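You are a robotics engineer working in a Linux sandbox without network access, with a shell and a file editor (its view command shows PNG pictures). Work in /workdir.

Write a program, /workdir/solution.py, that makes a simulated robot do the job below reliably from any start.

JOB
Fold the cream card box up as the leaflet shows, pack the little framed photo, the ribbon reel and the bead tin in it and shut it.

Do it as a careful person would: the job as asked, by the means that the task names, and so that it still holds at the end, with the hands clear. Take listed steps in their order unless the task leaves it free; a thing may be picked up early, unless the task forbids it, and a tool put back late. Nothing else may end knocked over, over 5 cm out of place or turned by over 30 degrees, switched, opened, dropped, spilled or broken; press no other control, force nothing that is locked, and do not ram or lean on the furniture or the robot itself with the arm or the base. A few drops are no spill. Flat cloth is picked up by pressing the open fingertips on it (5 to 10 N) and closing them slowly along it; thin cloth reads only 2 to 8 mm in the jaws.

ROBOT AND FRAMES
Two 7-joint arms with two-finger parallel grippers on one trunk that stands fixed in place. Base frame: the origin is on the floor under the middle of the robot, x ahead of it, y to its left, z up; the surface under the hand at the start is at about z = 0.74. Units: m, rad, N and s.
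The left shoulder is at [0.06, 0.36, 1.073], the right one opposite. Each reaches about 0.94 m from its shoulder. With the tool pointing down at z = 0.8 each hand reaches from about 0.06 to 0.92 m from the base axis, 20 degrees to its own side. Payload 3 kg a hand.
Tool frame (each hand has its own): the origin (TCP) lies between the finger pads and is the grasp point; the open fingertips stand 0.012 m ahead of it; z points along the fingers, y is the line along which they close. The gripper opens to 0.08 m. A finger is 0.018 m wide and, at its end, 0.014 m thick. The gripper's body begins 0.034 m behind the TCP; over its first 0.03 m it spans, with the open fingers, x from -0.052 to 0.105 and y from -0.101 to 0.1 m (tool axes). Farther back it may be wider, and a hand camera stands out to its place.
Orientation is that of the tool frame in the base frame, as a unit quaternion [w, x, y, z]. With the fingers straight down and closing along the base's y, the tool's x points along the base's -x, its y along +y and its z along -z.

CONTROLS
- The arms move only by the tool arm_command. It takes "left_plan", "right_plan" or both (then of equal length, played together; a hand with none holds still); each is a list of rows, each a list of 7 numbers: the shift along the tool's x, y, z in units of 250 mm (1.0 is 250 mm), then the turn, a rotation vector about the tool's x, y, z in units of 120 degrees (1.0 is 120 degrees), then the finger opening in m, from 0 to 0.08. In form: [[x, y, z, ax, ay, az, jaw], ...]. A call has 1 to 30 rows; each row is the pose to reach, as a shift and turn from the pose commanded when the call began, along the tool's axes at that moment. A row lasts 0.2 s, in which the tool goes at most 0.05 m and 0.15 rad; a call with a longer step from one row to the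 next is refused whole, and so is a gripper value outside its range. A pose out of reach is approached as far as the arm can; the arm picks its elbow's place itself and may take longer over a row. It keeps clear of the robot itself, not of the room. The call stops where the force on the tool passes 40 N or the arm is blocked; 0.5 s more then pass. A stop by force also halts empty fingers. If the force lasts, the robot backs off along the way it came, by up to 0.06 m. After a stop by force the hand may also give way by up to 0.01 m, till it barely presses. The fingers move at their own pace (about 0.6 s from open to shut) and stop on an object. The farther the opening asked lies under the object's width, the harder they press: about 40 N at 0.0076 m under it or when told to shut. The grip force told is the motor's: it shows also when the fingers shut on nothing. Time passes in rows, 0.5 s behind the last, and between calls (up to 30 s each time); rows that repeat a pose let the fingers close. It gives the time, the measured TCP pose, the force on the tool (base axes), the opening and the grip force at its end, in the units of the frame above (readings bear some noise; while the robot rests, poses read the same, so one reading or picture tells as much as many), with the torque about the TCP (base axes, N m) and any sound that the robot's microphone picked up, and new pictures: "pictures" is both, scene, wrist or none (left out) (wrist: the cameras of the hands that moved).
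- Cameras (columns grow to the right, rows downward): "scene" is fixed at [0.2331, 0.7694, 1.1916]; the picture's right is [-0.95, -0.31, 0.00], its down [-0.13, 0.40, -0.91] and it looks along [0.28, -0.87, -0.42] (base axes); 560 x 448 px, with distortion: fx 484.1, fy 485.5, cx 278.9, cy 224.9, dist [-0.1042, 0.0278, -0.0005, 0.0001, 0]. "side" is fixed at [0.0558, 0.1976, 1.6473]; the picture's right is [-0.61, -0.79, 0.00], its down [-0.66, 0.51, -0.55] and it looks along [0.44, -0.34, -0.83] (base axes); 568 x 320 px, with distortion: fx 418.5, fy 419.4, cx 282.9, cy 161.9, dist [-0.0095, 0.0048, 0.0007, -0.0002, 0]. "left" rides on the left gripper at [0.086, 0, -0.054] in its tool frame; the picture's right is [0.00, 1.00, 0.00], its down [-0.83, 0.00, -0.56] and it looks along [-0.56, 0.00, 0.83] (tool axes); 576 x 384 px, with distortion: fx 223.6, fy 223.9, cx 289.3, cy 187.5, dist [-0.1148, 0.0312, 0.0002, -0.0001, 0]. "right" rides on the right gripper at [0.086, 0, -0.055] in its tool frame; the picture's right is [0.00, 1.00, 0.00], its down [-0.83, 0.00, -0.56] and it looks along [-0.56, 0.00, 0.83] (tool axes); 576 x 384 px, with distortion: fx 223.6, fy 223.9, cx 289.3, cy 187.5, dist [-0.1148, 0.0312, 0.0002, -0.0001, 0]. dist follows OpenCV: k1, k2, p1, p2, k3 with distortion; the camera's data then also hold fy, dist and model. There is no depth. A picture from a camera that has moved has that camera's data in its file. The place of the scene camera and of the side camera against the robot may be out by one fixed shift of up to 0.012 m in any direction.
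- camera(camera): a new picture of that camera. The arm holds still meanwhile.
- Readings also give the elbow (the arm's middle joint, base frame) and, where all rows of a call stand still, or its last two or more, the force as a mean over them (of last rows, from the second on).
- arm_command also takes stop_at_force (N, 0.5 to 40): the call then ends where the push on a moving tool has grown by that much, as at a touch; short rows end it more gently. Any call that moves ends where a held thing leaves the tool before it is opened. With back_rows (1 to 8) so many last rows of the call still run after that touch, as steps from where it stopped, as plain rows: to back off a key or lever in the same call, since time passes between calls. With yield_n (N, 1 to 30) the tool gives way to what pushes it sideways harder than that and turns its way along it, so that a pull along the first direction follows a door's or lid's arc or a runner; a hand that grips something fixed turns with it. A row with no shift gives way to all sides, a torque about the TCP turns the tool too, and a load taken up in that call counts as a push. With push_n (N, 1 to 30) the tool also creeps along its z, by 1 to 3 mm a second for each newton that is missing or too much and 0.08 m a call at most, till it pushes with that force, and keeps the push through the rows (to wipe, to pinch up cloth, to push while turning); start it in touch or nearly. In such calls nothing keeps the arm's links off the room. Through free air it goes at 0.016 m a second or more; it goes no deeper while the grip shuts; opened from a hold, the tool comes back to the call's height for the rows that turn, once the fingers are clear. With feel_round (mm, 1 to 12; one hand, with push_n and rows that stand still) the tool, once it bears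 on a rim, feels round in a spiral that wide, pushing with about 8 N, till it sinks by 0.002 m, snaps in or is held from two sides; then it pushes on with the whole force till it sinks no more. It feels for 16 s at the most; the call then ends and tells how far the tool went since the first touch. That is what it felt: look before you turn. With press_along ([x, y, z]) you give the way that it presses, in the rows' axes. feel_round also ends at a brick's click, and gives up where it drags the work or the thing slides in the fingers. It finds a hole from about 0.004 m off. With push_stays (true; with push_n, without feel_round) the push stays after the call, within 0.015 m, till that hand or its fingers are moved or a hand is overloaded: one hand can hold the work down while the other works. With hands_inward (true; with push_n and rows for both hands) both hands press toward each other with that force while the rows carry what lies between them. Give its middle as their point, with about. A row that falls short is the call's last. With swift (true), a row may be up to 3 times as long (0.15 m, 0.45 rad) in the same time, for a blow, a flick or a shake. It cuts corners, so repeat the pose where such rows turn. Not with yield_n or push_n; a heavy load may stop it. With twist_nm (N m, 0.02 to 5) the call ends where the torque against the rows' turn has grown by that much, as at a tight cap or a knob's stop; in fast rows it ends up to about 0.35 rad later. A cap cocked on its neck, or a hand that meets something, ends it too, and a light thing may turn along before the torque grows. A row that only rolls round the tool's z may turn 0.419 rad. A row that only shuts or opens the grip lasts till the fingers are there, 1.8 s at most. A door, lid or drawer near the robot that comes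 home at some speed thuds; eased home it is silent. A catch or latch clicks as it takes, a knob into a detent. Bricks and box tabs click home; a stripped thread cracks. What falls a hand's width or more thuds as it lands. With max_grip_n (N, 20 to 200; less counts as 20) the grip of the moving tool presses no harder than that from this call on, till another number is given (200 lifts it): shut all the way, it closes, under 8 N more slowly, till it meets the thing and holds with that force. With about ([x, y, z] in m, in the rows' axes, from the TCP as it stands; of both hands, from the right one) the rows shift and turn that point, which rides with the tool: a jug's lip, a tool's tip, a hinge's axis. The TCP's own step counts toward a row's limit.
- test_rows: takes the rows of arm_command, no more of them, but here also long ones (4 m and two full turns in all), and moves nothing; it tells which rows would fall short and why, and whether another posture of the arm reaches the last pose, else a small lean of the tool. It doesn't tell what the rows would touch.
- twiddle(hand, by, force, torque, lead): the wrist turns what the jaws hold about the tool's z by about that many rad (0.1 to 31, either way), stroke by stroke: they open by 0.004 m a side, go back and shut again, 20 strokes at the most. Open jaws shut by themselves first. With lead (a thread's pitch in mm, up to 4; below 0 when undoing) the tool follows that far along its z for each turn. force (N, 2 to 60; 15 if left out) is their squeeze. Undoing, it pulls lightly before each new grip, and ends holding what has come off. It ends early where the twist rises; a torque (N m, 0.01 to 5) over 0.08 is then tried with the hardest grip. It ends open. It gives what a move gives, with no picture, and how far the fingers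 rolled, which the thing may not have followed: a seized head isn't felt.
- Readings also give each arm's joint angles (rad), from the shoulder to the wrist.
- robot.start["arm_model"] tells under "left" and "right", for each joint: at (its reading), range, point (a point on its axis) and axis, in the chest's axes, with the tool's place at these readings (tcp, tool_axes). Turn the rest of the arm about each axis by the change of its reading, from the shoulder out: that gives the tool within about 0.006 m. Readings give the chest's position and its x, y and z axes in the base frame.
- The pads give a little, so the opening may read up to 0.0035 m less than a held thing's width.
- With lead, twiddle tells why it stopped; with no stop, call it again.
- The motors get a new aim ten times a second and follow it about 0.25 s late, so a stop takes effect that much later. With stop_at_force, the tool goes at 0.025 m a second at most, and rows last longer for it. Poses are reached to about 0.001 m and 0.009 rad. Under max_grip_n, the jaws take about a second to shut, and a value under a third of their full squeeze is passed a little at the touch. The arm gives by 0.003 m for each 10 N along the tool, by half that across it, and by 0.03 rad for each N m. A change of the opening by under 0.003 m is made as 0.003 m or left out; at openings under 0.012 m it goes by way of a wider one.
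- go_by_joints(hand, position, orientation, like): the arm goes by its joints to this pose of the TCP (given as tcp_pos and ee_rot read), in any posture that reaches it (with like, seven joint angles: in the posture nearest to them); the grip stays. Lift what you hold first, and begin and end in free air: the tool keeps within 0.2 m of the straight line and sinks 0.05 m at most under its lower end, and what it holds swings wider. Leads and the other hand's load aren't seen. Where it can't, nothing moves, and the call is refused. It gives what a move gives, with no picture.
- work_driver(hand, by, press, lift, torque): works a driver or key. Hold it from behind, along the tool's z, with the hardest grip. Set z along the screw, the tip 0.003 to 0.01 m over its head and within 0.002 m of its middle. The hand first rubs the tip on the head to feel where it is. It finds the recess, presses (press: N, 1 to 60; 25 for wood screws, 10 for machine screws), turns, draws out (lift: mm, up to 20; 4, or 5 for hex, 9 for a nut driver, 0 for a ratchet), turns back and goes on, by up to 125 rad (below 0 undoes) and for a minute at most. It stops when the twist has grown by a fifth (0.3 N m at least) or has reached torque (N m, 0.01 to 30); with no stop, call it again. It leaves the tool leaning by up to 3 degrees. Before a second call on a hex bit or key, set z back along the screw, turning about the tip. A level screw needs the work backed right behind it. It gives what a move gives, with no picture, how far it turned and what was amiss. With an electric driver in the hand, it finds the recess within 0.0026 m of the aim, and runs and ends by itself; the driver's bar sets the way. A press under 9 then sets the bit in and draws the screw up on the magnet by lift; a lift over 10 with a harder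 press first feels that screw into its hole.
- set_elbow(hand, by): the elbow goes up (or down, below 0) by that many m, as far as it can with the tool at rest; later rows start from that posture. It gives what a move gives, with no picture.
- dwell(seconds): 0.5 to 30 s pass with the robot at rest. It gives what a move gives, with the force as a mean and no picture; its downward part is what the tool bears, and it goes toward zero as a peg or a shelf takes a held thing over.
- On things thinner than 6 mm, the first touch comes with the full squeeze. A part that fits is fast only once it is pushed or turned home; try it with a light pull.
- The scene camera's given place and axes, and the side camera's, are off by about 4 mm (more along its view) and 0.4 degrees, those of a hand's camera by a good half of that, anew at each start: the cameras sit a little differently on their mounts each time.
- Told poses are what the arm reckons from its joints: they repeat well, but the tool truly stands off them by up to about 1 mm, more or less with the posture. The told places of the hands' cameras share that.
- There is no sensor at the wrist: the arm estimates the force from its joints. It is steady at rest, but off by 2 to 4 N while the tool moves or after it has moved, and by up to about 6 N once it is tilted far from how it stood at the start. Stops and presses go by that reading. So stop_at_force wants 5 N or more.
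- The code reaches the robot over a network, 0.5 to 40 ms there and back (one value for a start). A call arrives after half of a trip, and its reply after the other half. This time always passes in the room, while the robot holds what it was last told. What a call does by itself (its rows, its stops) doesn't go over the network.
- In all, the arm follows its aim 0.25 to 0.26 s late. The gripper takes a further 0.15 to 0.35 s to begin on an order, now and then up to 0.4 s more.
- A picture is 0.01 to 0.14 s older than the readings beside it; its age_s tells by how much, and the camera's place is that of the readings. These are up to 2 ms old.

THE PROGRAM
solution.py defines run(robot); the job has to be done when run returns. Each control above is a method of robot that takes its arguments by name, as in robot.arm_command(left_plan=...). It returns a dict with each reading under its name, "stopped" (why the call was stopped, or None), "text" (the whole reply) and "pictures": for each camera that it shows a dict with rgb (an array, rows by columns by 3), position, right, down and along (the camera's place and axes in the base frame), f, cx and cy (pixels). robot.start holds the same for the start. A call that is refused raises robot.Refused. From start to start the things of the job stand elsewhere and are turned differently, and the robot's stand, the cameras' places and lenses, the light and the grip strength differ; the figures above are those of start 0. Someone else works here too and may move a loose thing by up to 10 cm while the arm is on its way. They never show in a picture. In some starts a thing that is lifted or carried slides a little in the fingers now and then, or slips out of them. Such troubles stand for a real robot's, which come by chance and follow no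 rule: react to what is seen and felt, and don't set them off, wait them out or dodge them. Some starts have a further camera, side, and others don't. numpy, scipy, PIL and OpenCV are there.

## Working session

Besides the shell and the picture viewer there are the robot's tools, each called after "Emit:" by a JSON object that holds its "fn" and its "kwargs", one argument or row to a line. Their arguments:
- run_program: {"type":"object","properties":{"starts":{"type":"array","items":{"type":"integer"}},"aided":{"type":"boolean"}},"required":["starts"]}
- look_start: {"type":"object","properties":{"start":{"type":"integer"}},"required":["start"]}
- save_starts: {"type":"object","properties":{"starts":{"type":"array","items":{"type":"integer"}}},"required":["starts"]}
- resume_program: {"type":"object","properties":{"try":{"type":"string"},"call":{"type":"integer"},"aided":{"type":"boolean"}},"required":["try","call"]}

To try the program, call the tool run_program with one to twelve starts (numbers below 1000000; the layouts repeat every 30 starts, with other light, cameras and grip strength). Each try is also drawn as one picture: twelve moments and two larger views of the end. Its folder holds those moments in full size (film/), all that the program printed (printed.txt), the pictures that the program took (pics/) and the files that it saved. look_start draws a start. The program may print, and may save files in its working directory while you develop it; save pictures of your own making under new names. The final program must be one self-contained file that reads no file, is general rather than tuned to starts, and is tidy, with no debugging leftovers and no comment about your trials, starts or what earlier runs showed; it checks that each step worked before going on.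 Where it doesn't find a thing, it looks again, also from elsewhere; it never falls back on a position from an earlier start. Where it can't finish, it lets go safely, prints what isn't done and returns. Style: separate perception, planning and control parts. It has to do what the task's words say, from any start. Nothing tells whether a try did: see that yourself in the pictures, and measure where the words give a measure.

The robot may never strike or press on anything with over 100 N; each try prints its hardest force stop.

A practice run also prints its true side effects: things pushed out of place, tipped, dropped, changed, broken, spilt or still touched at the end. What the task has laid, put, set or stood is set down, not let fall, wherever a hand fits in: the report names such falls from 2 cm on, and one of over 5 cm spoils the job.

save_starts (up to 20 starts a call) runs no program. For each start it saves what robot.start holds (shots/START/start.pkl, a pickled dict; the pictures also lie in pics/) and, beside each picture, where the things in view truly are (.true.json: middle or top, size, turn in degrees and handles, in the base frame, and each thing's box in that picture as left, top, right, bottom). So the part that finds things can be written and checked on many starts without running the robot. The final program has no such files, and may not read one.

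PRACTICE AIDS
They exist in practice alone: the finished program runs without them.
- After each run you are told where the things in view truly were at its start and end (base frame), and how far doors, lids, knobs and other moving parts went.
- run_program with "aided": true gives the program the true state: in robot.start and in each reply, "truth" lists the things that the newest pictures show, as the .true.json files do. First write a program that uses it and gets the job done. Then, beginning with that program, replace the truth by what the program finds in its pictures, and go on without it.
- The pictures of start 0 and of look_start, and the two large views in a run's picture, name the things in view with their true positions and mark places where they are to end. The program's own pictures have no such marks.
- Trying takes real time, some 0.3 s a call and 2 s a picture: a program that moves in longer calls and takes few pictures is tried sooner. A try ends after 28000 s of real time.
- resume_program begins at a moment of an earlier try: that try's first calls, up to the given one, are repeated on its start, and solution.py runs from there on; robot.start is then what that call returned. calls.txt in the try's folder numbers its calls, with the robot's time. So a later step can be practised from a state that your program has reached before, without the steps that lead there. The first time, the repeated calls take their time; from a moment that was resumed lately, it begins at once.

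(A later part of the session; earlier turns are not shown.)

Emit:
{"fn": "run_program", "kwargs": {
  "starts": [42,45,48,50,51,54,59,43,37,41],
  "aided": true
}}

```text
start 42: the program ran to its end; ended at 1007 s after 502 calls; force stops 4, the hardest at 50 N; side effects: none; picture: runs/089_start42/film.png
truly, at the start (base frame, m): cream card box middle [0.61, 0.067, 0.741], turned -158.0 degrees; little framed photo middle [0.718, 0.311, 0.748], turned -87.0 degrees; cream card box inside top [0.611, 0.065, 0.743], turned -158.0 degrees; ribbon reel middle [0.566, 0.34, 0.749], turned -103.0 degrees; bead tin middle [0.649, -0.274, 0.749], turned -71.0 degrees; cream card box inner wall middle [0.553, 0.206, 0.741], turned to 0.0 degrees (shut 90.0, open 0.0); cream card box right lid wing middle [0.593, -0.153, 0.741], turned to 0.0 degrees (shut 90.0, open 0.0); cream card box lid flap middle [0.718, -0.195, 0.741], turned to 0.0 degrees (shut 90.0, open 0.0); cream card box lid middle [0.684, -0.112, 0.741], turned to 0.0 degrees (shut 90.0, open 0.0); cream card box wall top middle [0.562, 0.182, 0.741], turned to -0.0 degrees (shut 90.0, open 0.0); cream card box left front ear middle [0.672, 0.202, 0.741], turned to -0.0 degrees (shut 90.0, open 0.0); cream card box front wall middle [0.572, 0.158, 0.741], turned to -0.0 degrees (shut 90.0, open 0.0); cream card box right back ear middle [0.547, -0.066, 0.741], turned to 0.0 degrees (shut 90.0, open 0.0); cream card box back wall middle [0.648, -0.025, 0.741], turned to -0.0 degrees (shut 90.0, open 0.0); cream card box left lid wing middle [0.776, -0.077, 0.741], turned to 0.0 degrees (shut 90.0, open 0.0); cream card box right front ear middle [0.47, 0.119, 0.741], turned to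 -0.0 degrees (shut 90.0, open 0.0)
truly, at the end (base frame, m): cream card box middle [0.545, 0.025, 0.741], turned -178.0 degrees; little framed photo middle [0.575, 0.04, 0.751], turned -178.0 degrees; cream card box inside top [0.545, 0.023, 0.743], turned -178.0 degrees; ribbon reel middle [0.522, -0.014, 0.752], turned -132.0 degrees; bead tin middle [0.507, 0.048, 0.752], turned -88.0 degrees; cream card box lid flap middle [0.542, 0.088, 0.803], turned to 87.9 degrees (shut 90.0, open 0.0); cream card box wall top middle [0.542, 0.098, 0.786], turned to 95.0 degrees (shut 90.0, open 0.0); cream card box front wall middle [0.541, 0.101, 0.764], turned to 89.3 degrees (shut 90.0, open 0.0); cream card box back wall middle [0.548, -0.054, 0.764], turned to 85.8 degrees (shut 90.0, open 0.0); cream card box inner wall middle [0.542, 0.094, 0.764], turned to 84.1 degrees (shut 90.0, open 0.0); cream card box left front ear middle [0.6, 0.1, 0.764], turned to 89.6 degrees (shut 90.0, open 0.0); cream card box right front ear middle [0.484, 0.096, 0.764], turned to 89.6 degrees (shut 90.0, open 0.0); cream card box right back ear middle [0.487, -0.051, 0.764], turned to 89.3 degrees (shut 90.0, open 0.0); cream card box left back ear middle [0.609, -0.046, 0.764], turned to 89.3 degrees (shut 90.0, open 0.0); cream card box lid middle [0.545, 0.014, 0.804], turned to 80.3 degrees (shut 90.0, open 0.0); cream card box right lid wing middle [0.464, 0.018, 0.788], turned to 92.6 degrees (shut 90.0, open 0.0)
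truly, parts that move: cream card box inner wall turns from 90 (shut) to 0 (open) degrees: 0 at the start, 0 to 101.6 on the way, 84.1 at the end; cream card box right lid wing turns from 90 (shut) to 0 (open) degrees: 0 at the start, 0 to 157.2 on the way, 92.6 at the end; cream card box lid flap turns from 90 (shut) to 0 (open) degrees: 0 at the start, 0 to 102.6 on the way, 87.9 at the end; cream card box lid turns from 90 (shut) to 0 (open) degrees: 0 at the start, -0.8 to 80.4 on the way, 80.3 at the end; cream card box wall top turns from 90 (shut) to 0 (open) degrees: -0 at the start, -0.3 to 97.8 on the way, 95 at the end; cream card box left front ear turns from 90 (shut) to 0 (open) degrees: -0 at the start, -25 to 154.1 on the way, 89.6 at the end; cream card box front wall turns from 90 (shut) to 0 (open) degrees: -0 at the start, -0.1 to 90.7 on the way, 89.3 at the end; cream card box right back ear turns from 90 (shut) to 0 (open) degrees: 0 at the start, -24 to 158 on the way, 89.3 at the end
Trying to look at the box: stopped in row 3 (left hand): the force on the tool passed its limit at 40 N (the readings are from after the stop); the commanded pose is now 
Trying to shut the lid: stopped in row 4 (right hand): the force on the tool passed its limit at 50 N (the readings are from after the stop); the commanded pose is now th
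Trying to shut the lid: stopped in row 3 (right hand): the force on the tool passed its limit at 49 N (the readings are from after the stop); the commanded pose is now th
Trying to shut the lid: stopped in row 3 (right hand): the force on the tool passed its limit at 49 N (the readings are from after the stop); the commanded pose is now th
Giving up: could not shut the lid. Not done: shut the lid.

start 45: the program ran to its end; ended at 947 s after 469 calls; force stops 0; side effects: none; picture: runs/089_start45/film.png
truly, at the start (base frame, m): cream card box middle [0.602, -0.086, 0.741], turned 2.0 degrees; little framed photo middle [0.737, 0.277, 0.748], turned -82.0 degrees; cream card box inside top [0.602, -0.085, 0.743], turned 2.0 degrees; ribbon reel middle [0.59, 0.284, 0.749], turned -97.0 degrees; bead tin middle [0.635, -0.334, 0.749], turned -109.0 degrees; cream card box left front ear middle [0.497, -0.192, 0.741], turned to -0.0 degrees (shut 90.0, open 0.0); cream card box left lid wing middle [0.496, 0.106, 0.741], turned to 0.0 degrees (shut 90.0, open 0.0); cream card box inner wall middle [0.608, -0.237, 0.741], turned to 0.0 degrees (shut 90.0, open 0.0); cream card box wall top middle [0.607, -0.212, 0.741], turned to -0.0 degrees (shut 90.0, open 0.0); cream card box lid flap middle [0.592, 0.196, 0.741], turned to 0.0 degrees (shut 90.0, open 0.0); cream card box front wall middle [0.606, -0.186, 0.741], turned to -0.0 degrees (shut 90.0, open 0.0); cream card box lid middle [0.595, 0.107, 0.741], turned to 0.0 degrees (shut 90.0, open 0.0); cream card box left side middle [0.493, -0.09, 0.741], turned to 0.0 degrees (shut 90.0, open 0.0); cream card box left back ear middle [0.49, 0.008, 0.741], turned to 0.0 degrees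 (shut 90.0, open 0.0); cream card box right front ear middle [0.715, -0.184, 0.741], turned to -0.0 degrees (shut 90.0, open 0.0); cream card box back wall middle [0.599, 0.013, 0.741], turned to -0.0 degrees (shut 90.0, open 0.0)
truly, at the end (base frame, m): cream card box middle [0.554, -0.058, 0.741], turned 1.0 degrees; little framed photo middle [0.525, -0.075, 0.751], turned -179.0 degrees; cream card box inside top [0.554, -0.056, 0.743], turned 1.0 degrees; ribbon reel middle [0.578, -0.022, 0.752], turned -125.0 degrees; bead tin middle [0.593, -0.081, 0.752], turned -88.0 degrees; cream card box wall top middle [0.556, -0.131, 0.787], turned to 83.2 degrees (shut 90.0, open 0.0); cream card box front wall middle [0.556, -0.135, 0.764], turned to 89.4 degrees (shut 90.0, open 0.0); cream card box inner wall middle [0.556, -0.127, 0.765], turned to 95.8 degrees (shut 90.0, open 0.0); cream card box lid flap middle [0.556, -0.123, 0.766], turned to 85.9 degrees (shut 90.0, open 0.0); cream card box left front ear middle [0.498, -0.133, 0.764], turned to 89.6 degrees (shut 90.0, open 0.0); cream card box right front ear middle [0.614, -0.13, 0.764], turned to 89.6 degrees (shut 90.0, open 0.0); cream card box back wall middle [0.552, 0.02, 0.764], turned to 87.3 degrees (shut 90.0, open 0.0); cream card box left back ear middle [0.491, 0.014, 0.764], turned to 89.3 degrees (shut 90.0, open 0.0); cream card box right back ear middle [0.614, 0.017, 0.764], turned to 89.3 degrees (shut 90.0, open 0.0); cream card box lid middle [0.554, -0.051, 0.785], turned to 93.7 degrees (shut 90.0, open 0.0); cream card box left lid wing middle [0.473, -0.055, 0.768], turned to 94.0 degrees (shut 90.0, open 0.0)
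truly, parts that move: cream card box left front ear turns from 90 (shut) to 0 (open) degrees: -0 at the start, -28 to 155.7 on the way, 89.6 at the end; cream card box left lid wing turns from 90 (shut) to 0 (open) degrees: 0 at the start, 0 to 159 on the way, 94 at the end; cream card box inner wall turns from 90 (shut) to 0 (open) degrees: 0 at the start, 0 to 102.5 on the way, 95.8 at the end; cream card box wall top turns from 90 (shut) to 0 (open) degrees: -0 at the start, -0.2 to 86.4 on the way, 83.2 at the end; cream card box lid flap turns from 90 (shut) to 0 (open) degrees: 0 at the start, 0 to 99.6 on the way, 85.9 at the end; cream card box front wall turns from 90 (shut) to 0 (open) degrees: -0 at the start, -0.1 to 90.7 on the way, 89.4 at the end; cream card box lid turns from 90 (shut) to 0 (open) degrees: 0 at the start, -0.7 to 93.7 on the way, 93.7 at the end; cream card box left side turns from 90 (shut) to 0 (open) degrees: 0 at the start, 0 to 146.7 on the way, 89.3 at the end
The box is folded, packed and shut.

start 48: the program ran to its end; ended at 932 s after 460 calls; force stops 0; side effects: none; picture: runs/089_start48/film.png
truly, at the start (base frame, m): cream card box middle [0.517, 0.07, 0.741], turned -158.0 degrees; little framed photo middle [0.604, 0.315, 0.748], turned -101.0 degrees; cream card box inside top [0.518, 0.069, 0.743], turned -158.0 degrees; ribbon reel middle [0.486, 0.345, 0.749], turned -109.0 degrees; bead tin middle [0.542, -0.278, 0.749], turned -123.0 degrees; cream card box lid flap middle [0.622, -0.192, 0.741], turned to 0.0 degrees (shut 90.0, open 0.0); cream card box lid middle [0.589, -0.109, 0.741], turned to 0.0 degrees (shut 90.0, open 0.0); cream card box left lid wing middle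 [0.682, -0.075, 0.741], turned to 0.0 degrees (shut 90.0, open 0.0); gift box leaflet middle [0.829, 0.002, 0.873], turned -84.0 degrees; cream card box back wall middle [0.554, -0.022, 0.741], turned to -0.0 degrees (shut 90.0, open 0.0); cream card box right lid wing middle [0.498, -0.149, 0.741], turned to 0.0 degrees (shut 90.0, open 0.0); cream card box left back ear middle [0.655, 0.019, 0.741], turned to 0.0 degrees (shut 90.0, open 0.0); cream card box inner wall middle [0.462, 0.21, 0.741], turned to 0.0 degrees (shut 90.0, open 0.0); cream card box wall top middle [0.471, 0.186, 0.741], turned to -0.0 degrees (shut 90.0, open 0.0); cream card box right back ear middle [0.453, -0.062, 0.741], turned to 0.0 degrees (shut 90.0, open 0.0); cream card box front wall middle [0.481, 0.162, 0.741], turned to -0.0 degrees (shut 90.0, open 0.0)
truly, at the end (base frame, m): cream card box middle [0.467, 0.104, 0.741], turned 180.0 degrees; little framed photo middle [0.5, 0.121, 0.751], turned 179.0 degrees; cream card box inside top [0.467, 0.102, 0.743], turned 180.0 degrees; ribbon reel middle [0.442, 0.069, 0.752], turned -140.0 degrees; bead tin middle [0.432, 0.133, 0.752], turned -91.0 degrees; cream card box wall top middle [0.467, 0.177, 0.787], turned to 79.0 degrees (shut 90.0, open 0.0); cream card box front wall middle [0.467, 0.18, 0.764], turned to 89.5 degrees (shut 90.0, open 0.0); cream card box inner wall middle [0.467, 0.173, 0.766], turned to 100.0 degrees (shut 90.0, open 0.0); cream card box lid flap middle [0.467, 0.169, 0.764], turned to 85.4 degrees (shut 90.0, open 0.0); cream card box left front ear middle [0.526, 0.177, 0.764], turned to 89.6 degrees (shut 90.0, open 0.0); cream card box right front ear middle [0.409, 0.178, 0.764], turned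 to 89.6 degrees (shut 90.0, open 0.0); cream card box back wall middle [0.466, 0.026, 0.764], turned to 87.3 degrees (shut 90.0, open 0.0); cream card box right back ear middle [0.405, 0.031, 0.764], turned to 89.7 degrees (shut 90.0, open 0.0); cream card box left back ear middle [0.527, 0.03, 0.764], turned to 89.6 degrees (shut 90.0, open 0.0); cream card box lid middle [0.467, 0.097, 0.784], turned to 94.3 degrees (shut 90.0, open 0.0); cream card box left lid wing middle [0.548, 0.098, 0.767], turned to 93.3 degrees (shut 90.0, open 0.0)
truly, parts that move: cream card box lid flap turns from 90 (shut) to 0 (open) degrees: 0 at the start, 0 to 99.9 on the way, 85.4 at the end; cream card box lid turns from 90 (shut) to 0 (open) degrees: 0 at the start, -0.7 to 94.3 on the way, 94.3 at the end; cream card box left lid wing turns from 90 (shut) to 0 (open) degrees: 0 at the start, 0 to 158 on the way, 93.3 at the end; cream card box back wall turns from 90 (shut) to 0 (open) degrees: -0 at the start, -0.2 to 90.7 on the way, 87.3 at the end; cream card box right lid wing turns from 90 (shut) to 0 (open) degrees: 0 at the start, 0 to 157.1 on the way, 92.7 at the end; cream card box left back ear turns from 90 (shut) to 0 (open) degrees: 0 at the start, -27.8 to 153.3 on the way, 89.6 at the end; cream card box inner wall turns from 90 (shut) to 0 (open) degrees: 0 at the start, 0 to 126.7 on the way, 100 at the end; cream card box wall top turns from 90 (shut) to 0 (open) degrees: -0 at the start, -0.3 to 85 on the way, 79 at the end
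The box is folded, packed and shut.

start 50: the program ran to its end; ended at 1018 s after 514 calls; force stops 1, the hardest at 40 N; side effects: none; picture: runs/089_start50/film.png
truly, at the start (base frame, m): cream card box middle [0.517, 0.086, 0.741], turned 176.0 degrees; little framed photo middle [0.622, 0.358, 0.748], turned -110.0 degrees; cream card box inside top [0.517, 0.084, 0.743], turned 176.0 degrees; ribbon reel middle [0.463, 0.337, 0.749], turned -101.0 degrees; bead tin middle [0.56, -0.27, 0.749], turned -74.0 degrees; cream card box inner wall middle [0.527, 0.236, 0.741], turned to 0.0 degrees (shut 90.0, open 0.0); cream card box right front ear middle [0.415, 0.194, 0.741], turned to -0.0 degrees (shut 90.0, open 0.0); cream card box wall top middle [0.525, 0.211, 0.741], turned to -0.0 degrees (shut 90.0, open 0.0); cream card box front wall middle [0.523, 0.185, 0.741], turned to -0.0 degrees (shut 90.0, open 0.0); cream card box left lid wing middle [0.603, -0.117, 0.741], turned to 0.0 degrees (shut 90.0, open 0.0); cream card box right side middle [0.408, 0.093, 0.741], turned to 0.0 degrees (shut 90.0, open 0.0); cream card box left back ear middle [0.619, -0.02, 0.741], turned to 0.0 degrees (shut 90.0, open 0.0); cream card box left front ear middle [0.632, 0.18, 0.741], turned to -0.0 degrees (shut 90.0, open 0.0); cream card box lid middle [0.504, -0.107, 0.741], turned to 0.0 degrees (shut 90.0, open 0.0); cream card box lid flap middle [0.498, -0.196, 0.741], turned to 0.0 degrees (shut 90.0, open 0.0); gift box leaflet middle [0.818, 0.079, 0.873], turned -80.0 degrees
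truly, at the end (base frame, m): cream card box middle [0.479, 0.089, 0.741], turned -180.0 degrees; little framed photo middle [0.511, 0.103, 0.751], turned 180.0 degrees; cream card box inside top [0.479, 0.088, 0.743], turned -180.0 degrees; ribbon reel middle [0.455, 0.053, 0.752], turned -134.0 degrees; bead tin middle [0.442, 0.116, 0.752], turned -90.0 degrees; cream card box wall top middle [0.478, 0.163, 0.787], turned to 78.1 degrees (shut 90.0, open 0.0); cream card box front wall middle [0.478, 0.166, 0.764], turned to 89.5 degrees (shut 90.0, open 0.0); cream card box inner wall middle [0.478, 0.159, 0.766], turned to 100.8 degrees (shut 90.0, open 0.0); cream card box lid flap middle [0.478, 0.154, 0.764], turned to 85.3 degrees (shut 90.0, open 0.0); cream card box left front ear middle [0.536, 0.163, 0.764], turned to 89.6 degrees (shut 90.0, open 0.0); cream card box right front ear middle [0.42, 0.162, 0.764], turned to 89.6 degrees (shut 90.0, open 0.0); cream card box back wall middle [0.479, 0.012, 0.764], turned to 87.3 degrees (shut 90.0, open 0.0); cream card box right back ear middle [0.418, 0.016, 0.764], turned to 89.7 degrees (shut 90.0, open 0.0); cream card box left back ear middle [0.54, 0.016, 0.764], turned to 89.4 degrees (shut 90.0, open 0.0); cream card box lid middle [0.479, 0.082, 0.784], turned to 94.3 degrees (shut 90.0, open 0.0); cream card box left lid wing middle [0.56, 0.085, 0.767], turned to 92.8 degrees (shut 90.0, open 0.0)
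truly, parts that move: cream card box inner wall turns from 90 (shut) to 0 (open) degrees: 0 at the start, 0 to 120.9 on the way, 100.8 at the end; cream card box right front ear turns from 90 (shut) to 0 (open) degrees: -0 at the start, -21.8 to 157 on the way, 89.6 at the end; cream card box wall top turns from 90 (shut) to 0 (open) degrees: -0 at the start, -0.3 to 83.1 on the way, 78.1 at the end; cream card box front wall turns from 90 (shut) to 0 (open) degrees: -0 at the start, -0.1 to 90.9 on the way, 89.5 at the end; cream card box left lid wing turns from 90 (shut) to 0 (open) degrees: 0 at the start, 0 to 157.1 on the way, 92.8 at the end; cream card box right side turns from 90 (shut) to 0 (open) degrees: 0 at the start, 0 to 143.8 on the way, 89.5 at the end; cream card box left back ear turns from 90 (shut) to 0 (open) degrees: 0 at the start, -26.9 to 155.5 on the way, 89.4 at the end; cream card box left front ear turns from 90 (shut) to 0 (open) degrees: -0 at the start, -27 to 153.3 on the way, 89.6 at the end
Trying to roll and lock the front wall: stopped in row 5 (left hand): the force on the tool passed its limit at 40 N (the readings are from after the stop); the commanded
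Trying to pack the little framed photo: stopped in row 6 (left hand): the held thing left the tool; the commanded pose is now the measured one.
The box is folded, packed and shut.

start 51: the program ran to its end; ended at 890 s after 450 calls; force stops 0; side effects: none; picture: runs/089_start51/film.png
truly, at the start (base frame, m): cream card box middle [0.633, 0.129, 0.741], turned -169.0 degrees; little framed photo middle [0.744, 0.375, 0.748], turned -105.0 degrees; cream card box inside top [0.634, 0.127, 0.743], turned -169.0 degrees; ribbon reel middle [0.565, 0.366, 0.749], turned -121.0 degrees; bead tin middle [0.66, -0.257, 0.749], turned -79.0 degrees; cream card box right front ear middle [0.506, 0.207, 0.741], turned to -0.0 degrees (shut 90.0, open 0.0); cream card box inner wall middle [0.603, 0.276, 0.741], turned to 0.0 degrees (shut 90.0, open 0.0); cream card box wall top middle [0.608, 0.251, 0.741], turned to -0.0 degrees (shut 90.0, open 0.0); cream card box front wall middle [0.614, 0.226, 0.741], turned to -0.0 degrees (shut 90.0, open 0.0); cream card box right back ear middle [0.546, 0.01, 0.741], turned to 0.0 degrees (shut 90.0, open 0.0); cream card box right lid wing middle [0.575, -0.083, 0.741], turned to 0.0 degrees (shut 90.0, open 0.0); cream card box right side middle [0.526, 0.107, 0.741], turned to 0.0 degrees (shut 90.0, open 0.0); cream card box lid middle [0.672, -0.061, 0.741], turned to 0.0 degrees (shut 90.0, open 0.0); cream card box back wall middle [0.653, 0.031, 0.741], turned to -0.0 degrees (shut 90.0, open 0.0); cream card box left front ear middle [0.72, 0.25, 0.741], turned to -0.0 degrees (shut 90.0, open 0.0); cream card box lid flap middle [0.689, -0.148, 0.741], turned to 0.0 degrees (shut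 90.0, open 0.0)
truly, at the end (base frame, m): cream card box middle [0.548, 0.063, 0.741], turned -178.0 degrees; little framed photo middle [0.58, 0.081, 0.751], turned -178.0 degrees; cream card box inside top [0.548, 0.062, 0.743], turned -178.0 degrees; ribbon reel middle [0.525, 0.026, 0.752], turned -148.0 degrees; bead tin middle [0.51, 0.089, 0.752], turned -88.0 degrees; cream card box wall top middle [0.544, 0.137, 0.787], turned to 86.7 degrees (shut 90.0, open 0.0); cream card box front wall middle [0.544, 0.14, 0.764], turned to 89.4 degrees (shut 90.0, open 0.0); cream card box inner wall middle [0.545, 0.133, 0.765], turned to 92.4 degrees (shut 90.0, open 0.0); cream card box lid flap middle [0.545, 0.129, 0.765], turned to 85.5 degrees (shut 90.0, open 0.0); cream card box left front ear middle [0.603, 0.139, 0.764], turned to 89.6 degrees (shut 90.0, open 0.0); cream card box right front ear middle [0.486, 0.134, 0.764], turned to 89.6 degrees (shut 90.0, open 0.0); cream card box back wall middle [0.551, -0.014, 0.764], turned to 87.3 degrees (shut 90.0, open 0.0); cream card box right back ear middle [0.49, -0.013, 0.764], turned to 89.5 degrees (shut 90.0, open 0.0); cream card box left back ear middle [0.612, -0.007, 0.764], turned to 89.5 degrees (shut 90.0, open 0.0); cream card box lid middle [0.548, 0.056, 0.785], turned to 94.1 degrees (shut 90.0, open 0.0); cream card box left lid wing middle [0.629, 0.062, 0.768], turned to 93.0 degrees (shut 90.0, open 0.0)
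truly, parts that move: cream card box right front ear turns from 90 (shut) to 0 (open) degrees: -0 at the start, -26.2 to 157.7 on the way, 89.6 at the end; cream card box inner wall turns from 90 (shut) to 0 (open) degrees: 0 at the start, 0 to 108 on the way, 92.4 at the end; cream card box wall top turns from 90 (shut) to 0 (open) degrees: -0 at the start, -0.3 to 97.6 on the way, 86.7 at the end; cream card box front wall turns from 90 (shut) to 0 (open) degrees: -0 at the start, -0.1 to 90.7 on the way, 89.4 at the end; cream card box right back ear turns from 90 (shut) to 0 (open) degrees: 0 at the start, -26.2 to 155.5 on the way, 89.5 at the end; cream card box right lid wing turns from 90 (shut) to 0 (open) degrees: 0 at the start, 0 to 159.5 on the way, 94 at the end; cream card box right side turns from 90 (shut) to 0 (open) degrees: 0 at the start, 0 to 145.4 on the way, 89.4 at the end; cream card box lid turns from 90 (shut) to 0 (open) degrees: 0 at the start, -0.6 to 94.1 on the way, 94.1 at the end
The box is folded, packed and shut.

start 54: the program ran to its end; ended at 943 s after 466 calls; force stops 0; side effects: none; picture: runs/089_start54/film.png
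truly, at the start (base frame, m): cream card box middle [0.641, 0.036, 0.741], turned 154.0 degrees; little framed photo middle [0.73, 0.315, 0.748], turned -93.0 degrees; cream card box inside top [0.64, 0.035, 0.743], turned 154.0 degrees; ribbon reel middle [0.585, 0.292, 0.749], turned -80.0 degrees; bead tin middle [0.612, -0.324, 0.749], turned -71.0 degrees; cream card box left lid wing middle [0.645, -0.184, 0.741], turned to 0.0 degrees (shut 90.0, open 0.0); cream card box left back ear middle [0.696, -0.1, 0.741], turned to 0.0 degrees (shut 90.0, open 0.0); cream card box lid middle [0.557, -0.138, 0.741], turned to 0.0 degrees (shut 90.0, open 0.0); cream card box back wall middle [0.598, -0.053, 0.741], turned to -0.0 degrees (shut 90.0, open 0.0); cream card box lid flap middle [0.518, -0.219, 0.741], turned to 0.0 degrees (shut 90.0, open 0.0); cream card box right front ear middle [0.587, 0.175, 0.741], turned to -0.0 degrees (shut 90.0, open 0.0); cream card box left side middle [0.739, -0.011, 0.741], turned to 0.0 degrees (shut 90.0, open 0.0); cream card box right lid wing middle [0.466, -0.097, 0.741], turned to 0.0 degrees (shut 90.0, open 0.0); cream card box right side middle [0.542, 0.084, 0.741], turned to 0.0 degrees (shut 90.0, open 0.0); cream card box right back ear middle [0.5, -0.005, 0.741], turned to 0.0 degrees (shut 90.0, open 0.0); gift box leaflet middle [0.931, -0.025, 0.873], turned -97.0 degrees
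truly, at the end (base frame, m): cream card box middle [0.548, 0.065, 0.741], turned -179.0 degrees; little framed photo middle [0.581, 0.083, 0.751], turned -180.0 degrees; cream card box inside top [0.548, 0.064, 0.743], turned -179.0 degrees; ribbon reel middle [0.525, 0.029, 0.752], turned -105.0 degrees; bead tin middle [0.513, 0.09, 0.752], turned -89.0 degrees; cream card box wall top middle [0.548, 0.139, 0.787], turned to 88.1 degrees (shut 90.0, open 0.0); cream card box front wall middle [0.547, 0.142, 0.764], turned to 89.3 degrees (shut 90.0, open 0.0); cream card box inner wall middle [0.548, 0.135, 0.765], turned to 91.0 degrees (shut 90.0, open 0.0); cream card box lid flap middle [0.548, 0.131, 0.765], turned to 85.8 degrees (shut 90.0, open 0.0); cream card box left front ear middle [0.606, 0.139, 0.764], turned to 89.6 degrees (shut 90.0, open 0.0); cream card box right front ear middle [0.489, 0.138, 0.764], turned to 89.6 degrees (shut 90.0, open 0.0); cream card box back wall middle [0.549, -0.012, 0.764], turned to 87.3 degrees (shut 90.0, open 0.0); cream card box right back ear middle [0.488, -0.009, 0.764], turned to 89.4 degrees (shut 90.0, open 0.0); cream card box left back ear middle [0.61, -0.007, 0.764], turned to 89.4 degrees (shut 90.0, open 0.0); cream card box lid middle [0.548, 0.058, 0.785], turned to 93.8 degrees (shut 90.0, open 0.0); cream card box left lid wing middle [0.629, 0.062, 0.768], turned to 93.1 degrees (shut 90.0, open 0.0)
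truly, parts that move: cream card box left lid wing turns from 90 (shut) to 0 (open) degrees: 0 at the start, 0 to 157.5 on the way, 93.1 at the end; cream card box left back ear turns from 90 (shut) to 0 (open) degrees: 0 at the start, -24.8 to 157.1 on the way, 89.4 at the end; cream card box lid turns from 90 (shut) to 0 (open) degrees: 0 at the start, -0.6 to 93.8 on the way, 93.8 at the end; cream card box back wall turns from 90 (shut) to 0 (open) degrees: -0 at the start, -0 to 90.7 on the way, 87.3 at the end; cream card box lid flap turns from 90 (shut) to 0 (open) degrees: 0 at the start, -0.1 to 101.5 on the way, 85.8 at the end; cream card box right front ear turns from 90 (shut) to 0 (open) degrees: -0 at the start, -25.7 to 151.8 on the way, 89.6 at the end; cream card box left side turns from 90 (shut) to 0 (open) degrees: 0 at the start, 0 to 145 on the way, 89.3 at the end; cream card box right lid wing turns from 90 (shut) to 0 (open) degrees: 0 at the start, 0 to 157.8 on the way, 93.2 at the end
Trying to fold the near side: the fingers missed the ribbon reel.
The box is folded, packed and shut.

start 59: the program ran to its end; ended at 930 s after 469 calls; force stops 1, the hardest at 40 N; side effects: none; picture: runs/089_start59/film.png
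truly, at the start (base frame, m): cream card box middle [0.565, -0.057, 0.741], turned -178.0 degrees; little framed photo middle [0.652, 0.184, 0.748], turned -81.0 degrees; cream card box inside top [0.565, -0.059, 0.743], turned -178.0 degrees; ribbon reel middle [0.543, 0.192, 0.749], turned -81.0 degrees; bead tin middle [0.596, -0.421, 0.749], turned -76.0 degrees; cream card box lid middle [0.573, -0.25, 0.741], turned to 0.0 degrees (shut 90.0, open 0.0); cream card box left lid wing middle [0.672, -0.249, 0.741], turned to 0.0 degrees (shut 90.0, open 0.0); cream card box back wall middle [0.569, -0.156, 0.741], turned to -0.0 degrees (shut 90.0, open 0.0); cream card box lid flap middle [0.577, -0.34, 0.741], turned to 0.0 degrees (shut 90.0, open 0.0); cream card box right lid wing middle [0.474, -0.257, 0.741], turned to 0.0 degrees (shut 90.0, open 0.0); cream card box left back ear middle [0.678, -0.151, 0.741], turned to 0.0 degrees (shut 90.0, open 0.0); cream card box right back ear middle [0.46, -0.16, 0.741], turned to 0.0 degrees (shut 90.0, open 0.0); cream card box left side middle [0.674, -0.053, 0.741], turned to 0.0 degrees (shut 90.0, open 0.0); cream card box right side middle [0.456, -0.062, 0.741], turned to 0.0 degrees (shut 90.0, open 0.0); cream card box inner wall middle [0.559, 0.093, 0.741], turned to 0.0 degrees (shut 90.0, open 0.0); cream card box left front ear middle [0.67, 0.049, 0.741], turned to -0.0 degrees (shut 90.0, open 0.0)
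truly, at the end (base frame, m): cream card box middle [0.496, 0.063, 0.741], turned -178.0 degrees; little framed photo middle [0.528, 0.079, 0.751], turned -179.0 degrees; cream card box inside top [0.496, 0.061, 0.743], turned -178.0 degrees; ribbon reel middle [0.473, 0.023, 0.752], turned -106.0 degrees; bead tin middle [0.458, 0.09, 0.752], turned -89.0 degrees; cream card box wall top middle [0.493, 0.136, 0.787], turned to 87.0 degrees (shut 90.0, open 0.0); cream card box front wall middle [0.493, 0.14, 0.764], turned to 89.3 degrees (shut 90.0, open 0.0); cream card box inner wall middle [0.494, 0.132, 0.765], turned to 92.1 degrees (shut 90.0, open 0.0); cream card box lid flap middle [0.494, 0.128, 0.764], turned to 85.2 degrees (shut 90.0, open 0.0); cream card box left front ear middle [0.552, 0.138, 0.764], turned to 89.6 degrees (shut 90.0, open 0.0); cream card box right front ear middle [0.435, 0.135, 0.764], turned to 89.6 degrees (shut 90.0, open 0.0); cream card box back wall middle [0.498, -0.015, 0.764], turned to 87.3 degrees (shut 90.0, open 0.0); cream card box right back ear middle [0.436, -0.012, 0.764], turned to 89.4 degrees (shut 90.0, open 0.0); cream card box left back ear middle [0.559, -0.009, 0.764], turned to 89.4 degrees (shut 90.0, open 0.0); cream card box lid middle [0.496, 0.056, 0.784], turned to 94.4 degrees (shut 90.0, open 0.0); cream card box left lid wing middle [0.577, 0.06, 0.767], turned to 93.4 degrees (shut 90.0, open 0.0)
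truly, parts that move: cream card box lid turns from 90 (shut) to 0 (open) degrees: 0 at the start, -0.8 to 94.4 on the way, 94.4 at the end; cream card box left lid wing turns from 90 (shut) to 0 (open) degrees: 0 at the start, 0 to 158.1 on the way, 93.4 at the end; cream card box back wall turns from 90 (shut) to 0 (open) degrees: -0 at the start, -0.1 to 90.6 on the way, 87.3 at the end; cream card box lid flap turns from 90 (shut) to 0 (open) degrees: 0 at the start, 0 to 97.5 on the way, 85.2 at the end; cream card box right lid wing turns from 90 (shut) to 0 (open) degrees: 0 at the start, 0 to 158.6 on the way, 93.7 at the end; cream card box left back ear turns from 90 (shut) to 0 (open) degrees: 0 at the start, -27.9 to 151.9 on the way, 89.4 at the end; cream card box right back ear turns from 90 (shut) to 0 (open) degrees: 0 at the start, -27.9 to 156.5 on the way, 89.4 at the end; cream card box left side turns from 90 (shut) to 0 (open) degrees: 0 at the start, 0 to 146.2 on the way, 89.5 at the end
Trying to fold the near back ear: stopped in row 4 (left hand): the force on the tool passed its limit at 40 N (the readings are from after the stop); the commanded pose 
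The box is folded, packed and shut.

start 43: the program ran to its end; ended at 966 s after 464 calls; force stops 1, the hardest at 40 N; side effects: none; picture: runs/089_start43/film.png
truly, at the start (base frame, m): cream card box middle [0.673, 0.027, 0.741], turned 8.0 degrees; little framed photo middle [0.779, 0.359, 0.748], turned -108.0 degrees; cream card box inside top [0.673, 0.028, 0.743], turned 8.0 degrees; ribbon reel middle [0.6, 0.403, 0.749], turned -95.0 degrees; bead tin middle [0.669, -0.225, 0.749], turned -77.0 degrees; cream card box left lid wing middle [0.548, 0.208, 0.741], turned to 0.0 degrees (shut 90.0, open 0.0); cream card box lid flap middle [0.635, 0.307, 0.741], turned to 0.0 degrees (shut 90.0, open 0.0); cream card box lid middle [0.647, 0.218, 0.741], turned to 0.0 degrees (shut 90.0, open 0.0); cream card box left front ear middle [0.578, -0.089, 0.741], turned to -0.0 degrees (shut 90.0, open 0.0); cream card box left back ear middle [0.552, 0.11, 0.741], turned to 0.0 degrees (shut 90.0, open 0.0); cream card box inner wall middle [0.693, -0.123, 0.741], turned to 0.0 degrees (shut 90.0, open 0.0); cream card box back wall middle [0.659, 0.125, 0.741], turned to -0.0 degrees (shut 90.0, open 0.0); cream card box wall top middle [0.689, -0.097, 0.741], turned to -0.0 degrees (shut 90.0, open 0.0); cream card box front wall middle [0.686, -0.072, 0.741], turned to -0.0 degrees (shut 90.0, open 0.0); cream card box left side middle [0.565, 0.012, 0.741], turned to 0.0 degrees (shut 90.0, open 0.0); cream card box right lid wing middle [0.745, 0.234, 0.741], turned to 0.0 degrees (shut 90.0, open 0.0)
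truly, at the end (base frame, m): cream card box middle [0.582, -0.045, 0.741], turned 0.0 degrees; little framed photo middle [0.55, -0.059, 0.751], turned 180.0 degrees; cream card box inside top [0.582, -0.044, 0.743], turned 0.0 degrees; ribbon reel middle [0.606, -0.008, 0.752], turned -124.0 degrees; bead tin middle [0.619, -0.069, 0.752], turned -90.0 degrees; cream card box wall top middle [0.582, -0.119, 0.787], turned to 87.4 degrees (shut 90.0, open 0.0); cream card box front wall middle [0.583, -0.122, 0.764], turned to 89.3 degrees (shut 90.0, open 0.0); cream card box inner wall middle [0.582, -0.115, 0.765], turned to 91.7 degrees (shut 90.0, open 0.0); cream card box lid flap middle [0.582, -0.11, 0.763], turned to 85.0 degrees (shut 90.0, open 0.0); cream card box right front ear middle [0.641, -0.119, 0.764], turned to 89.6 degrees (shut 90.0, open 0.0); cream card box left front ear middle [0.524, -0.119, 0.764], turned to 89.6 degrees (shut 90.0, open 0.0); cream card box back wall middle [0.582, 0.032, 0.764], turned to 87.3 degrees (shut 90.0, open 0.0); cream card box left back ear middle [0.521, 0.028, 0.764], turned to 89.5 degrees (shut 90.0, open 0.0); cream card box right back ear middle [0.643, 0.028, 0.764], turned to 89.5 degrees (shut 90.0, open 0.0); cream card box lid middle [0.582, -0.038, 0.784], turned to 94.7 degrees (shut 90.0, open 0.0); cardboard base middle [0.641, -0.364, 0.745], turned 75.0 degrees
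truly, parts that move: cream card box left lid wing turns from 90 (shut) to 0 (open) degrees: 0 at the start, 0 to 158 on the way, 93.3 at the end; cream card box lid flap turns from 90 (shut) to 0 (open) degrees: 0 at the start, -0.1 to 102.1 on the way, 85 at the end; cream card box lid turns from 90 (shut) to 0 (open) degrees: 0 at the start, -0.7 to 94.7 on the way, 94.7 at the end; cream card box left front ear turns from 90 (shut) to 0 (open) degrees: -0 at the start, -24.5 to 155.9 on the way, 89.6 at the end; cream card box left back ear turns from 90 (shut) to 0 (open) degrees: 0 at the start, -24.4 to 154.8 on the way, 89.5 at the end; cream card box inner wall turns from 90 (shut) to 0 (open) degrees: 0 at the start, 0 to 101 on the way, 91.7 at the end; cream card box back wall turns from 90 (shut) to 0 (open) degrees: -0 at the start, -0.3 to 90.6 on the way, 87.3 at the end; cream card box wall top turns from 90 (shut) to 0 (open) degrees: -0 at the start, -0.3 to 97.5 on the way, 87.4 at the end
Trying to fold the near side: the fingers missed the bead tin.
Trying to look at the box: stopped in row 2 (left hand): the force on the tool passed its limit at 40 N (the readings are from after the stop); the commanded pose is now 
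The box is folded, packed and shut.

start 37: the program ran to its end; ended at 924 s after 471 calls; force stops 0; side effects: none; picture: runs/089_start37/film.png
truly, at the start (base frame, m): cream card box middle [0.496, 0.051, 0.741], turned -169.0 degrees; little framed photo middle [0.597, 0.273, 0.748], turned -109.0 degrees; cream card box inside top [0.497, 0.049, 0.743], turned -169.0 degrees; ribbon reel middle [0.396, 0.273, 0.749], turned -64.0 degrees; bead tin middle [0.478, -0.349, 0.749], turned -82.0 degrees; gift box leaflet middle [0.748, -0.115, 0.873], turned -84.0 degrees; cream card box left lid wing middle [0.63, -0.124, 0.741], turned to 0.0 degrees (shut 90.0, open 0.0); cream card box lid middle [0.532, -0.139, 0.741], turned to 0.0 degrees (shut 90.0, open 0.0); cream card box lid flap middle [0.548, -0.227, 0.741], turned to 0.0 degrees (shut 90.0, open 0.0); cream card box left back ear middle [0.622, -0.026, 0.741], turned to 0.0 degrees (shut 90.0, open 0.0); cream card box back wall middle [0.515, -0.047, 0.741], turned to -0.0 degrees (shut 90.0, open 0.0); cream card box right lid wing middle [0.435, -0.16, 0.741], turned to 0.0 degrees (shut 90.0, open 0.0); cream card box inner wall middle [0.469, 0.199, 0.741], turned to 0.0 degrees (shut 90.0, open 0.0); cream card box left side middle [0.604, 0.071, 0.741], turned to 0.0 degrees (shut 90.0, open 0.0); cream card box left front ear middle [0.585, 0.171, 0.741], turned to -0.0 degrees (shut 90.0, open 0.0); cream card box wall top middle [0.474, 0.174, 0.741], turned to -0.0 degrees (shut 90.0, open 0.0)
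truly, at the end (base frame, m): cream card box middle [0.481, 0.055, 0.741], turned -168.0 degrees; little framed photo middle [0.51, 0.075, 0.751], turned -168.0 degrees; cream card box inside top [0.482, 0.053, 0.743], turned -168.0 degrees; ribbon reel middle [0.465, 0.013, 0.752], turned -85.0 degrees; bead tin middle [0.44, 0.071, 0.752], turned -78.0 degrees; cream card box wall top middle [0.466, 0.127, 0.787], turned to 79.8 degrees (shut 90.0, open 0.0); cream card box front wall middle [0.465, 0.13, 0.764], turned to 89.5 degrees (shut 90.0, open 0.0); cream card box inner wall middle [0.466, 0.123, 0.766], turned to 99.1 degrees (shut 90.0, open 0.0); cream card box lid flap middle [0.467, 0.119, 0.765], turned to 85.8 degrees (shut 90.0, open 0.0); cream card box right front ear middle [0.409, 0.114, 0.764], turned to 89.6 degrees (shut 90.0, open 0.0); cream card box left front ear middle [0.522, 0.139, 0.764], turned to 89.6 degrees (shut 90.0, open 0.0); cream card box back wall middle [0.498, -0.021, 0.764], turned to 87.3 degrees (shut 90.0, open 0.0); cream card box right back ear middle [0.437, -0.03, 0.764], turned to 89.5 degrees (shut 90.0, open 0.0); cream card box left back ear middle [0.557, -0.004, 0.764], turned to 89.5 degrees (shut 90.0, open 0.0); cream card box lid middle [0.483, 0.048, 0.785], turned to 93.8 degrees (shut 90.0, open 0.0); cream card box right lid wing middle [0.403, 0.033, 0.768], turned to 91.6 degrees (shut 90.0, open 0.0)
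truly, parts that move: cream card box left lid wing turns from 90 (shut) to 0 (open) degrees: 0 at the start, 0 to 157.3 on the way, 92.9 at the end; cream card box lid turns from 90 (shut) to 0 (open) degrees: 0 at the start, -0.8 to 93.8 on the way, 93.8 at the end; cream card box lid flap turns from 90 (shut) to 0 (open) degrees: 0 at the start, 0 to 99.9 on the way, 85.8 at the end; cream card box left back ear turns from 90 (shut) to 0 (open) degrees: 0 at the start, -27.9 to 152.4 on the way, 89.5 at the end; cream card box back wall turns from 90 (shut) to 0 (open) degrees: -0 at the start, -0.4 to 90.6 on the way, 87.3 at the end; cream card box right lid wing turns from 90 (shut) to 0 (open) degrees: 0 at the start, 0 to 155 on the way, 91.6 at the end; cream card box inner wall turns from 90 (shut) to 0 (open) degrees: 0 at the start, 0 to 128.3 on the way, 99.1 at the end; cream card box left side turns from 90 (shut) to 0 (open) degrees: 0 at the start, 0 to 146.6 on the way, 89.3 at the end
Trying to pack the bead tin: stopped in row 5 (right hand): the held thing left the tool; the commanded pose is now the measured one.
The box is folded, packed and shut.

start 41: the program ran to its end; ended at 1036 s after 532 calls; force stops 2, the hardest at 40 N; side effects: none; picture: runs/089_start41/film.png
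truly, at the start (base frame, m): cream card box middle [0.474, 0.035, 0.741], turned -170.0 degrees; little framed photo middle [0.576, 0.297, 0.748], turned -83.0 degrees; cream card box inside top [0.474, 0.033, 0.743], turned -170.0 degrees; ribbon reel middle [0.399, 0.306, 0.749], turned -79.0 degrees; bead tin middle [0.478, -0.336, 0.749], turned -67.0 degrees; cream card box left lid wing middle [0.605, -0.141, 0.741], turned to 0.0 degrees (shut 90.0, open 0.0); cream card box left back ear middle [0.598, -0.044, 0.741], turned to 0.0 degrees (shut 90.0, open 0.0); cream card box lid middle [0.507, -0.155, 0.741], turned to 0.0 degrees (shut 90.0, open 0.0); cream card box back wall middle [0.491, -0.063, 0.741], turned to -0.0 degrees (shut 90.0, open 0.0); gift box leaflet middle [0.803, -0.064, 0.873], turned -77.0 degrees; cream card box lid flap middle [0.522, -0.244, 0.741], turned to 0.0 degrees (shut 90.0, open 0.0); cream card box left side middle [0.582, 0.054, 0.741], turned to 0.0 degrees (shut 90.0, open 0.0); cream card box right lid wing middle [0.41, -0.175, 0.741], turned to 0.0 degrees (shut 90.0, open 0.0); cream card box right back ear middle [0.383, -0.081, 0.741], turned to 0.0 degrees (shut 90.0, open 0.0); cream card box inner wall middle [0.448, 0.183, 0.741], turned to 0.0 degrees (shut 90.0, open 0.0); cream card box wall top middle [0.453, 0.158, 0.741], turned to -0.0 degrees (shut 90.0, open 0.0)
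truly, at the end (base frame, m): cream card box middle [0.489, 0.067, 0.741], turned 180.0 degrees; little framed photo middle [0.519, 0.08, 0.751], turned -180.0 degrees; cream card box inside top [0.489, 0.065, 0.743], turned 180.0 degrees; ribbon reel middle [0.465, 0.031, 0.752], turned -117.0 degrees; bead tin middle [0.453, 0.093, 0.752], turned -90.0 degrees; cream card box wall top middle [0.489, 0.14, 0.788], turned to 72.8 degrees (shut 90.0, open 0.0); cream card box front wall middle [0.489, 0.144, 0.764], turned to 89.7 degrees (shut 90.0, open 0.0); cream card box inner wall middle [0.489, 0.137, 0.766], turned to 105.9 degrees (shut 90.0, open 0.0); cream card box lid flap middle [0.489, 0.132, 0.764], turned to 85.5 degrees (shut 90.0, open 0.0); cream card box right front ear middle [0.431, 0.141, 0.764], turned to 89.6 degrees (shut 90.0, open 0.0); cream card box left front ear middle [0.547, 0.14, 0.764], turned to 89.6 degrees (shut 90.0, open 0.0); cream card box back wall middle [0.488, -0.011, 0.764], turned to 87.4 degrees (shut 90.0, open 0.0); cream card box right back ear middle [0.427, -0.006, 0.764], turned to 89.8 degrees (shut 90.0, open 0.0); cream card box left back ear middle [0.549, -0.007, 0.764], turned to 89.8 degrees (shut 90.0, open 0.0); cream card box lid middle [0.489, 0.06, 0.784], turned to 94.2 degrees (shut 90.0, open 0.0); cream card box right lid wing middle [0.408, 0.063, 0.767], turned to 93.6 degrees (shut 90.0, open 0.0)
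truly, parts that move: cream card box left lid wing turns from 90 (shut) to 0 (open) degrees: 0 at the start, 0 to 157.1 on the way, 93 at the end; cream card box left back ear turns from 90 (shut) to 0 (open) degrees: 0 at the start, -29.2 to 157 on the way, 89.8 at the end; cream card box lid turns from 90 (shut) to 0 (open) degrees: 0 at the start, -0.7 to 94.2 on the way, 94.2 at the end; cream card box back wall turns from 90 (shut) to 0 (open) degrees: -0 at the start, -0.3 to 90.6 on the way, 87.4 at the end; cream card box lid flap turns from 90 (shut) to 0 (open) degrees: 0 at the start, 0 to 102.5 on the way, 85.5 at the end; cream card box left side turns from 90 (shut) to 0 (open) degrees: 0 at the start, 0 to 147 on the way, 89.4 at the end; cream card box right lid wing turns from 90 (shut) to 0 (open) degrees: 0 at the start, 0 to 158.1 on the way, 93.6 at the end; cream card box right back ear turns from 90 (shut) to 0 (open) degrees: 0 at the start, -27.1 to 156.3 on the way, 89.8 at the end
Trying to fold the near back ear: stopped in row 4 (left hand): the force on the tool passed its limit at 40 N (the readings are from after the stop); the commanded pose 
Trying to fold the near back ear: stopped in row 5 (left hand): the force on the tool passed its limit at 40 N (the readings are from after the stop); the commanded pose 
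The box is folded, packed and shut.
```

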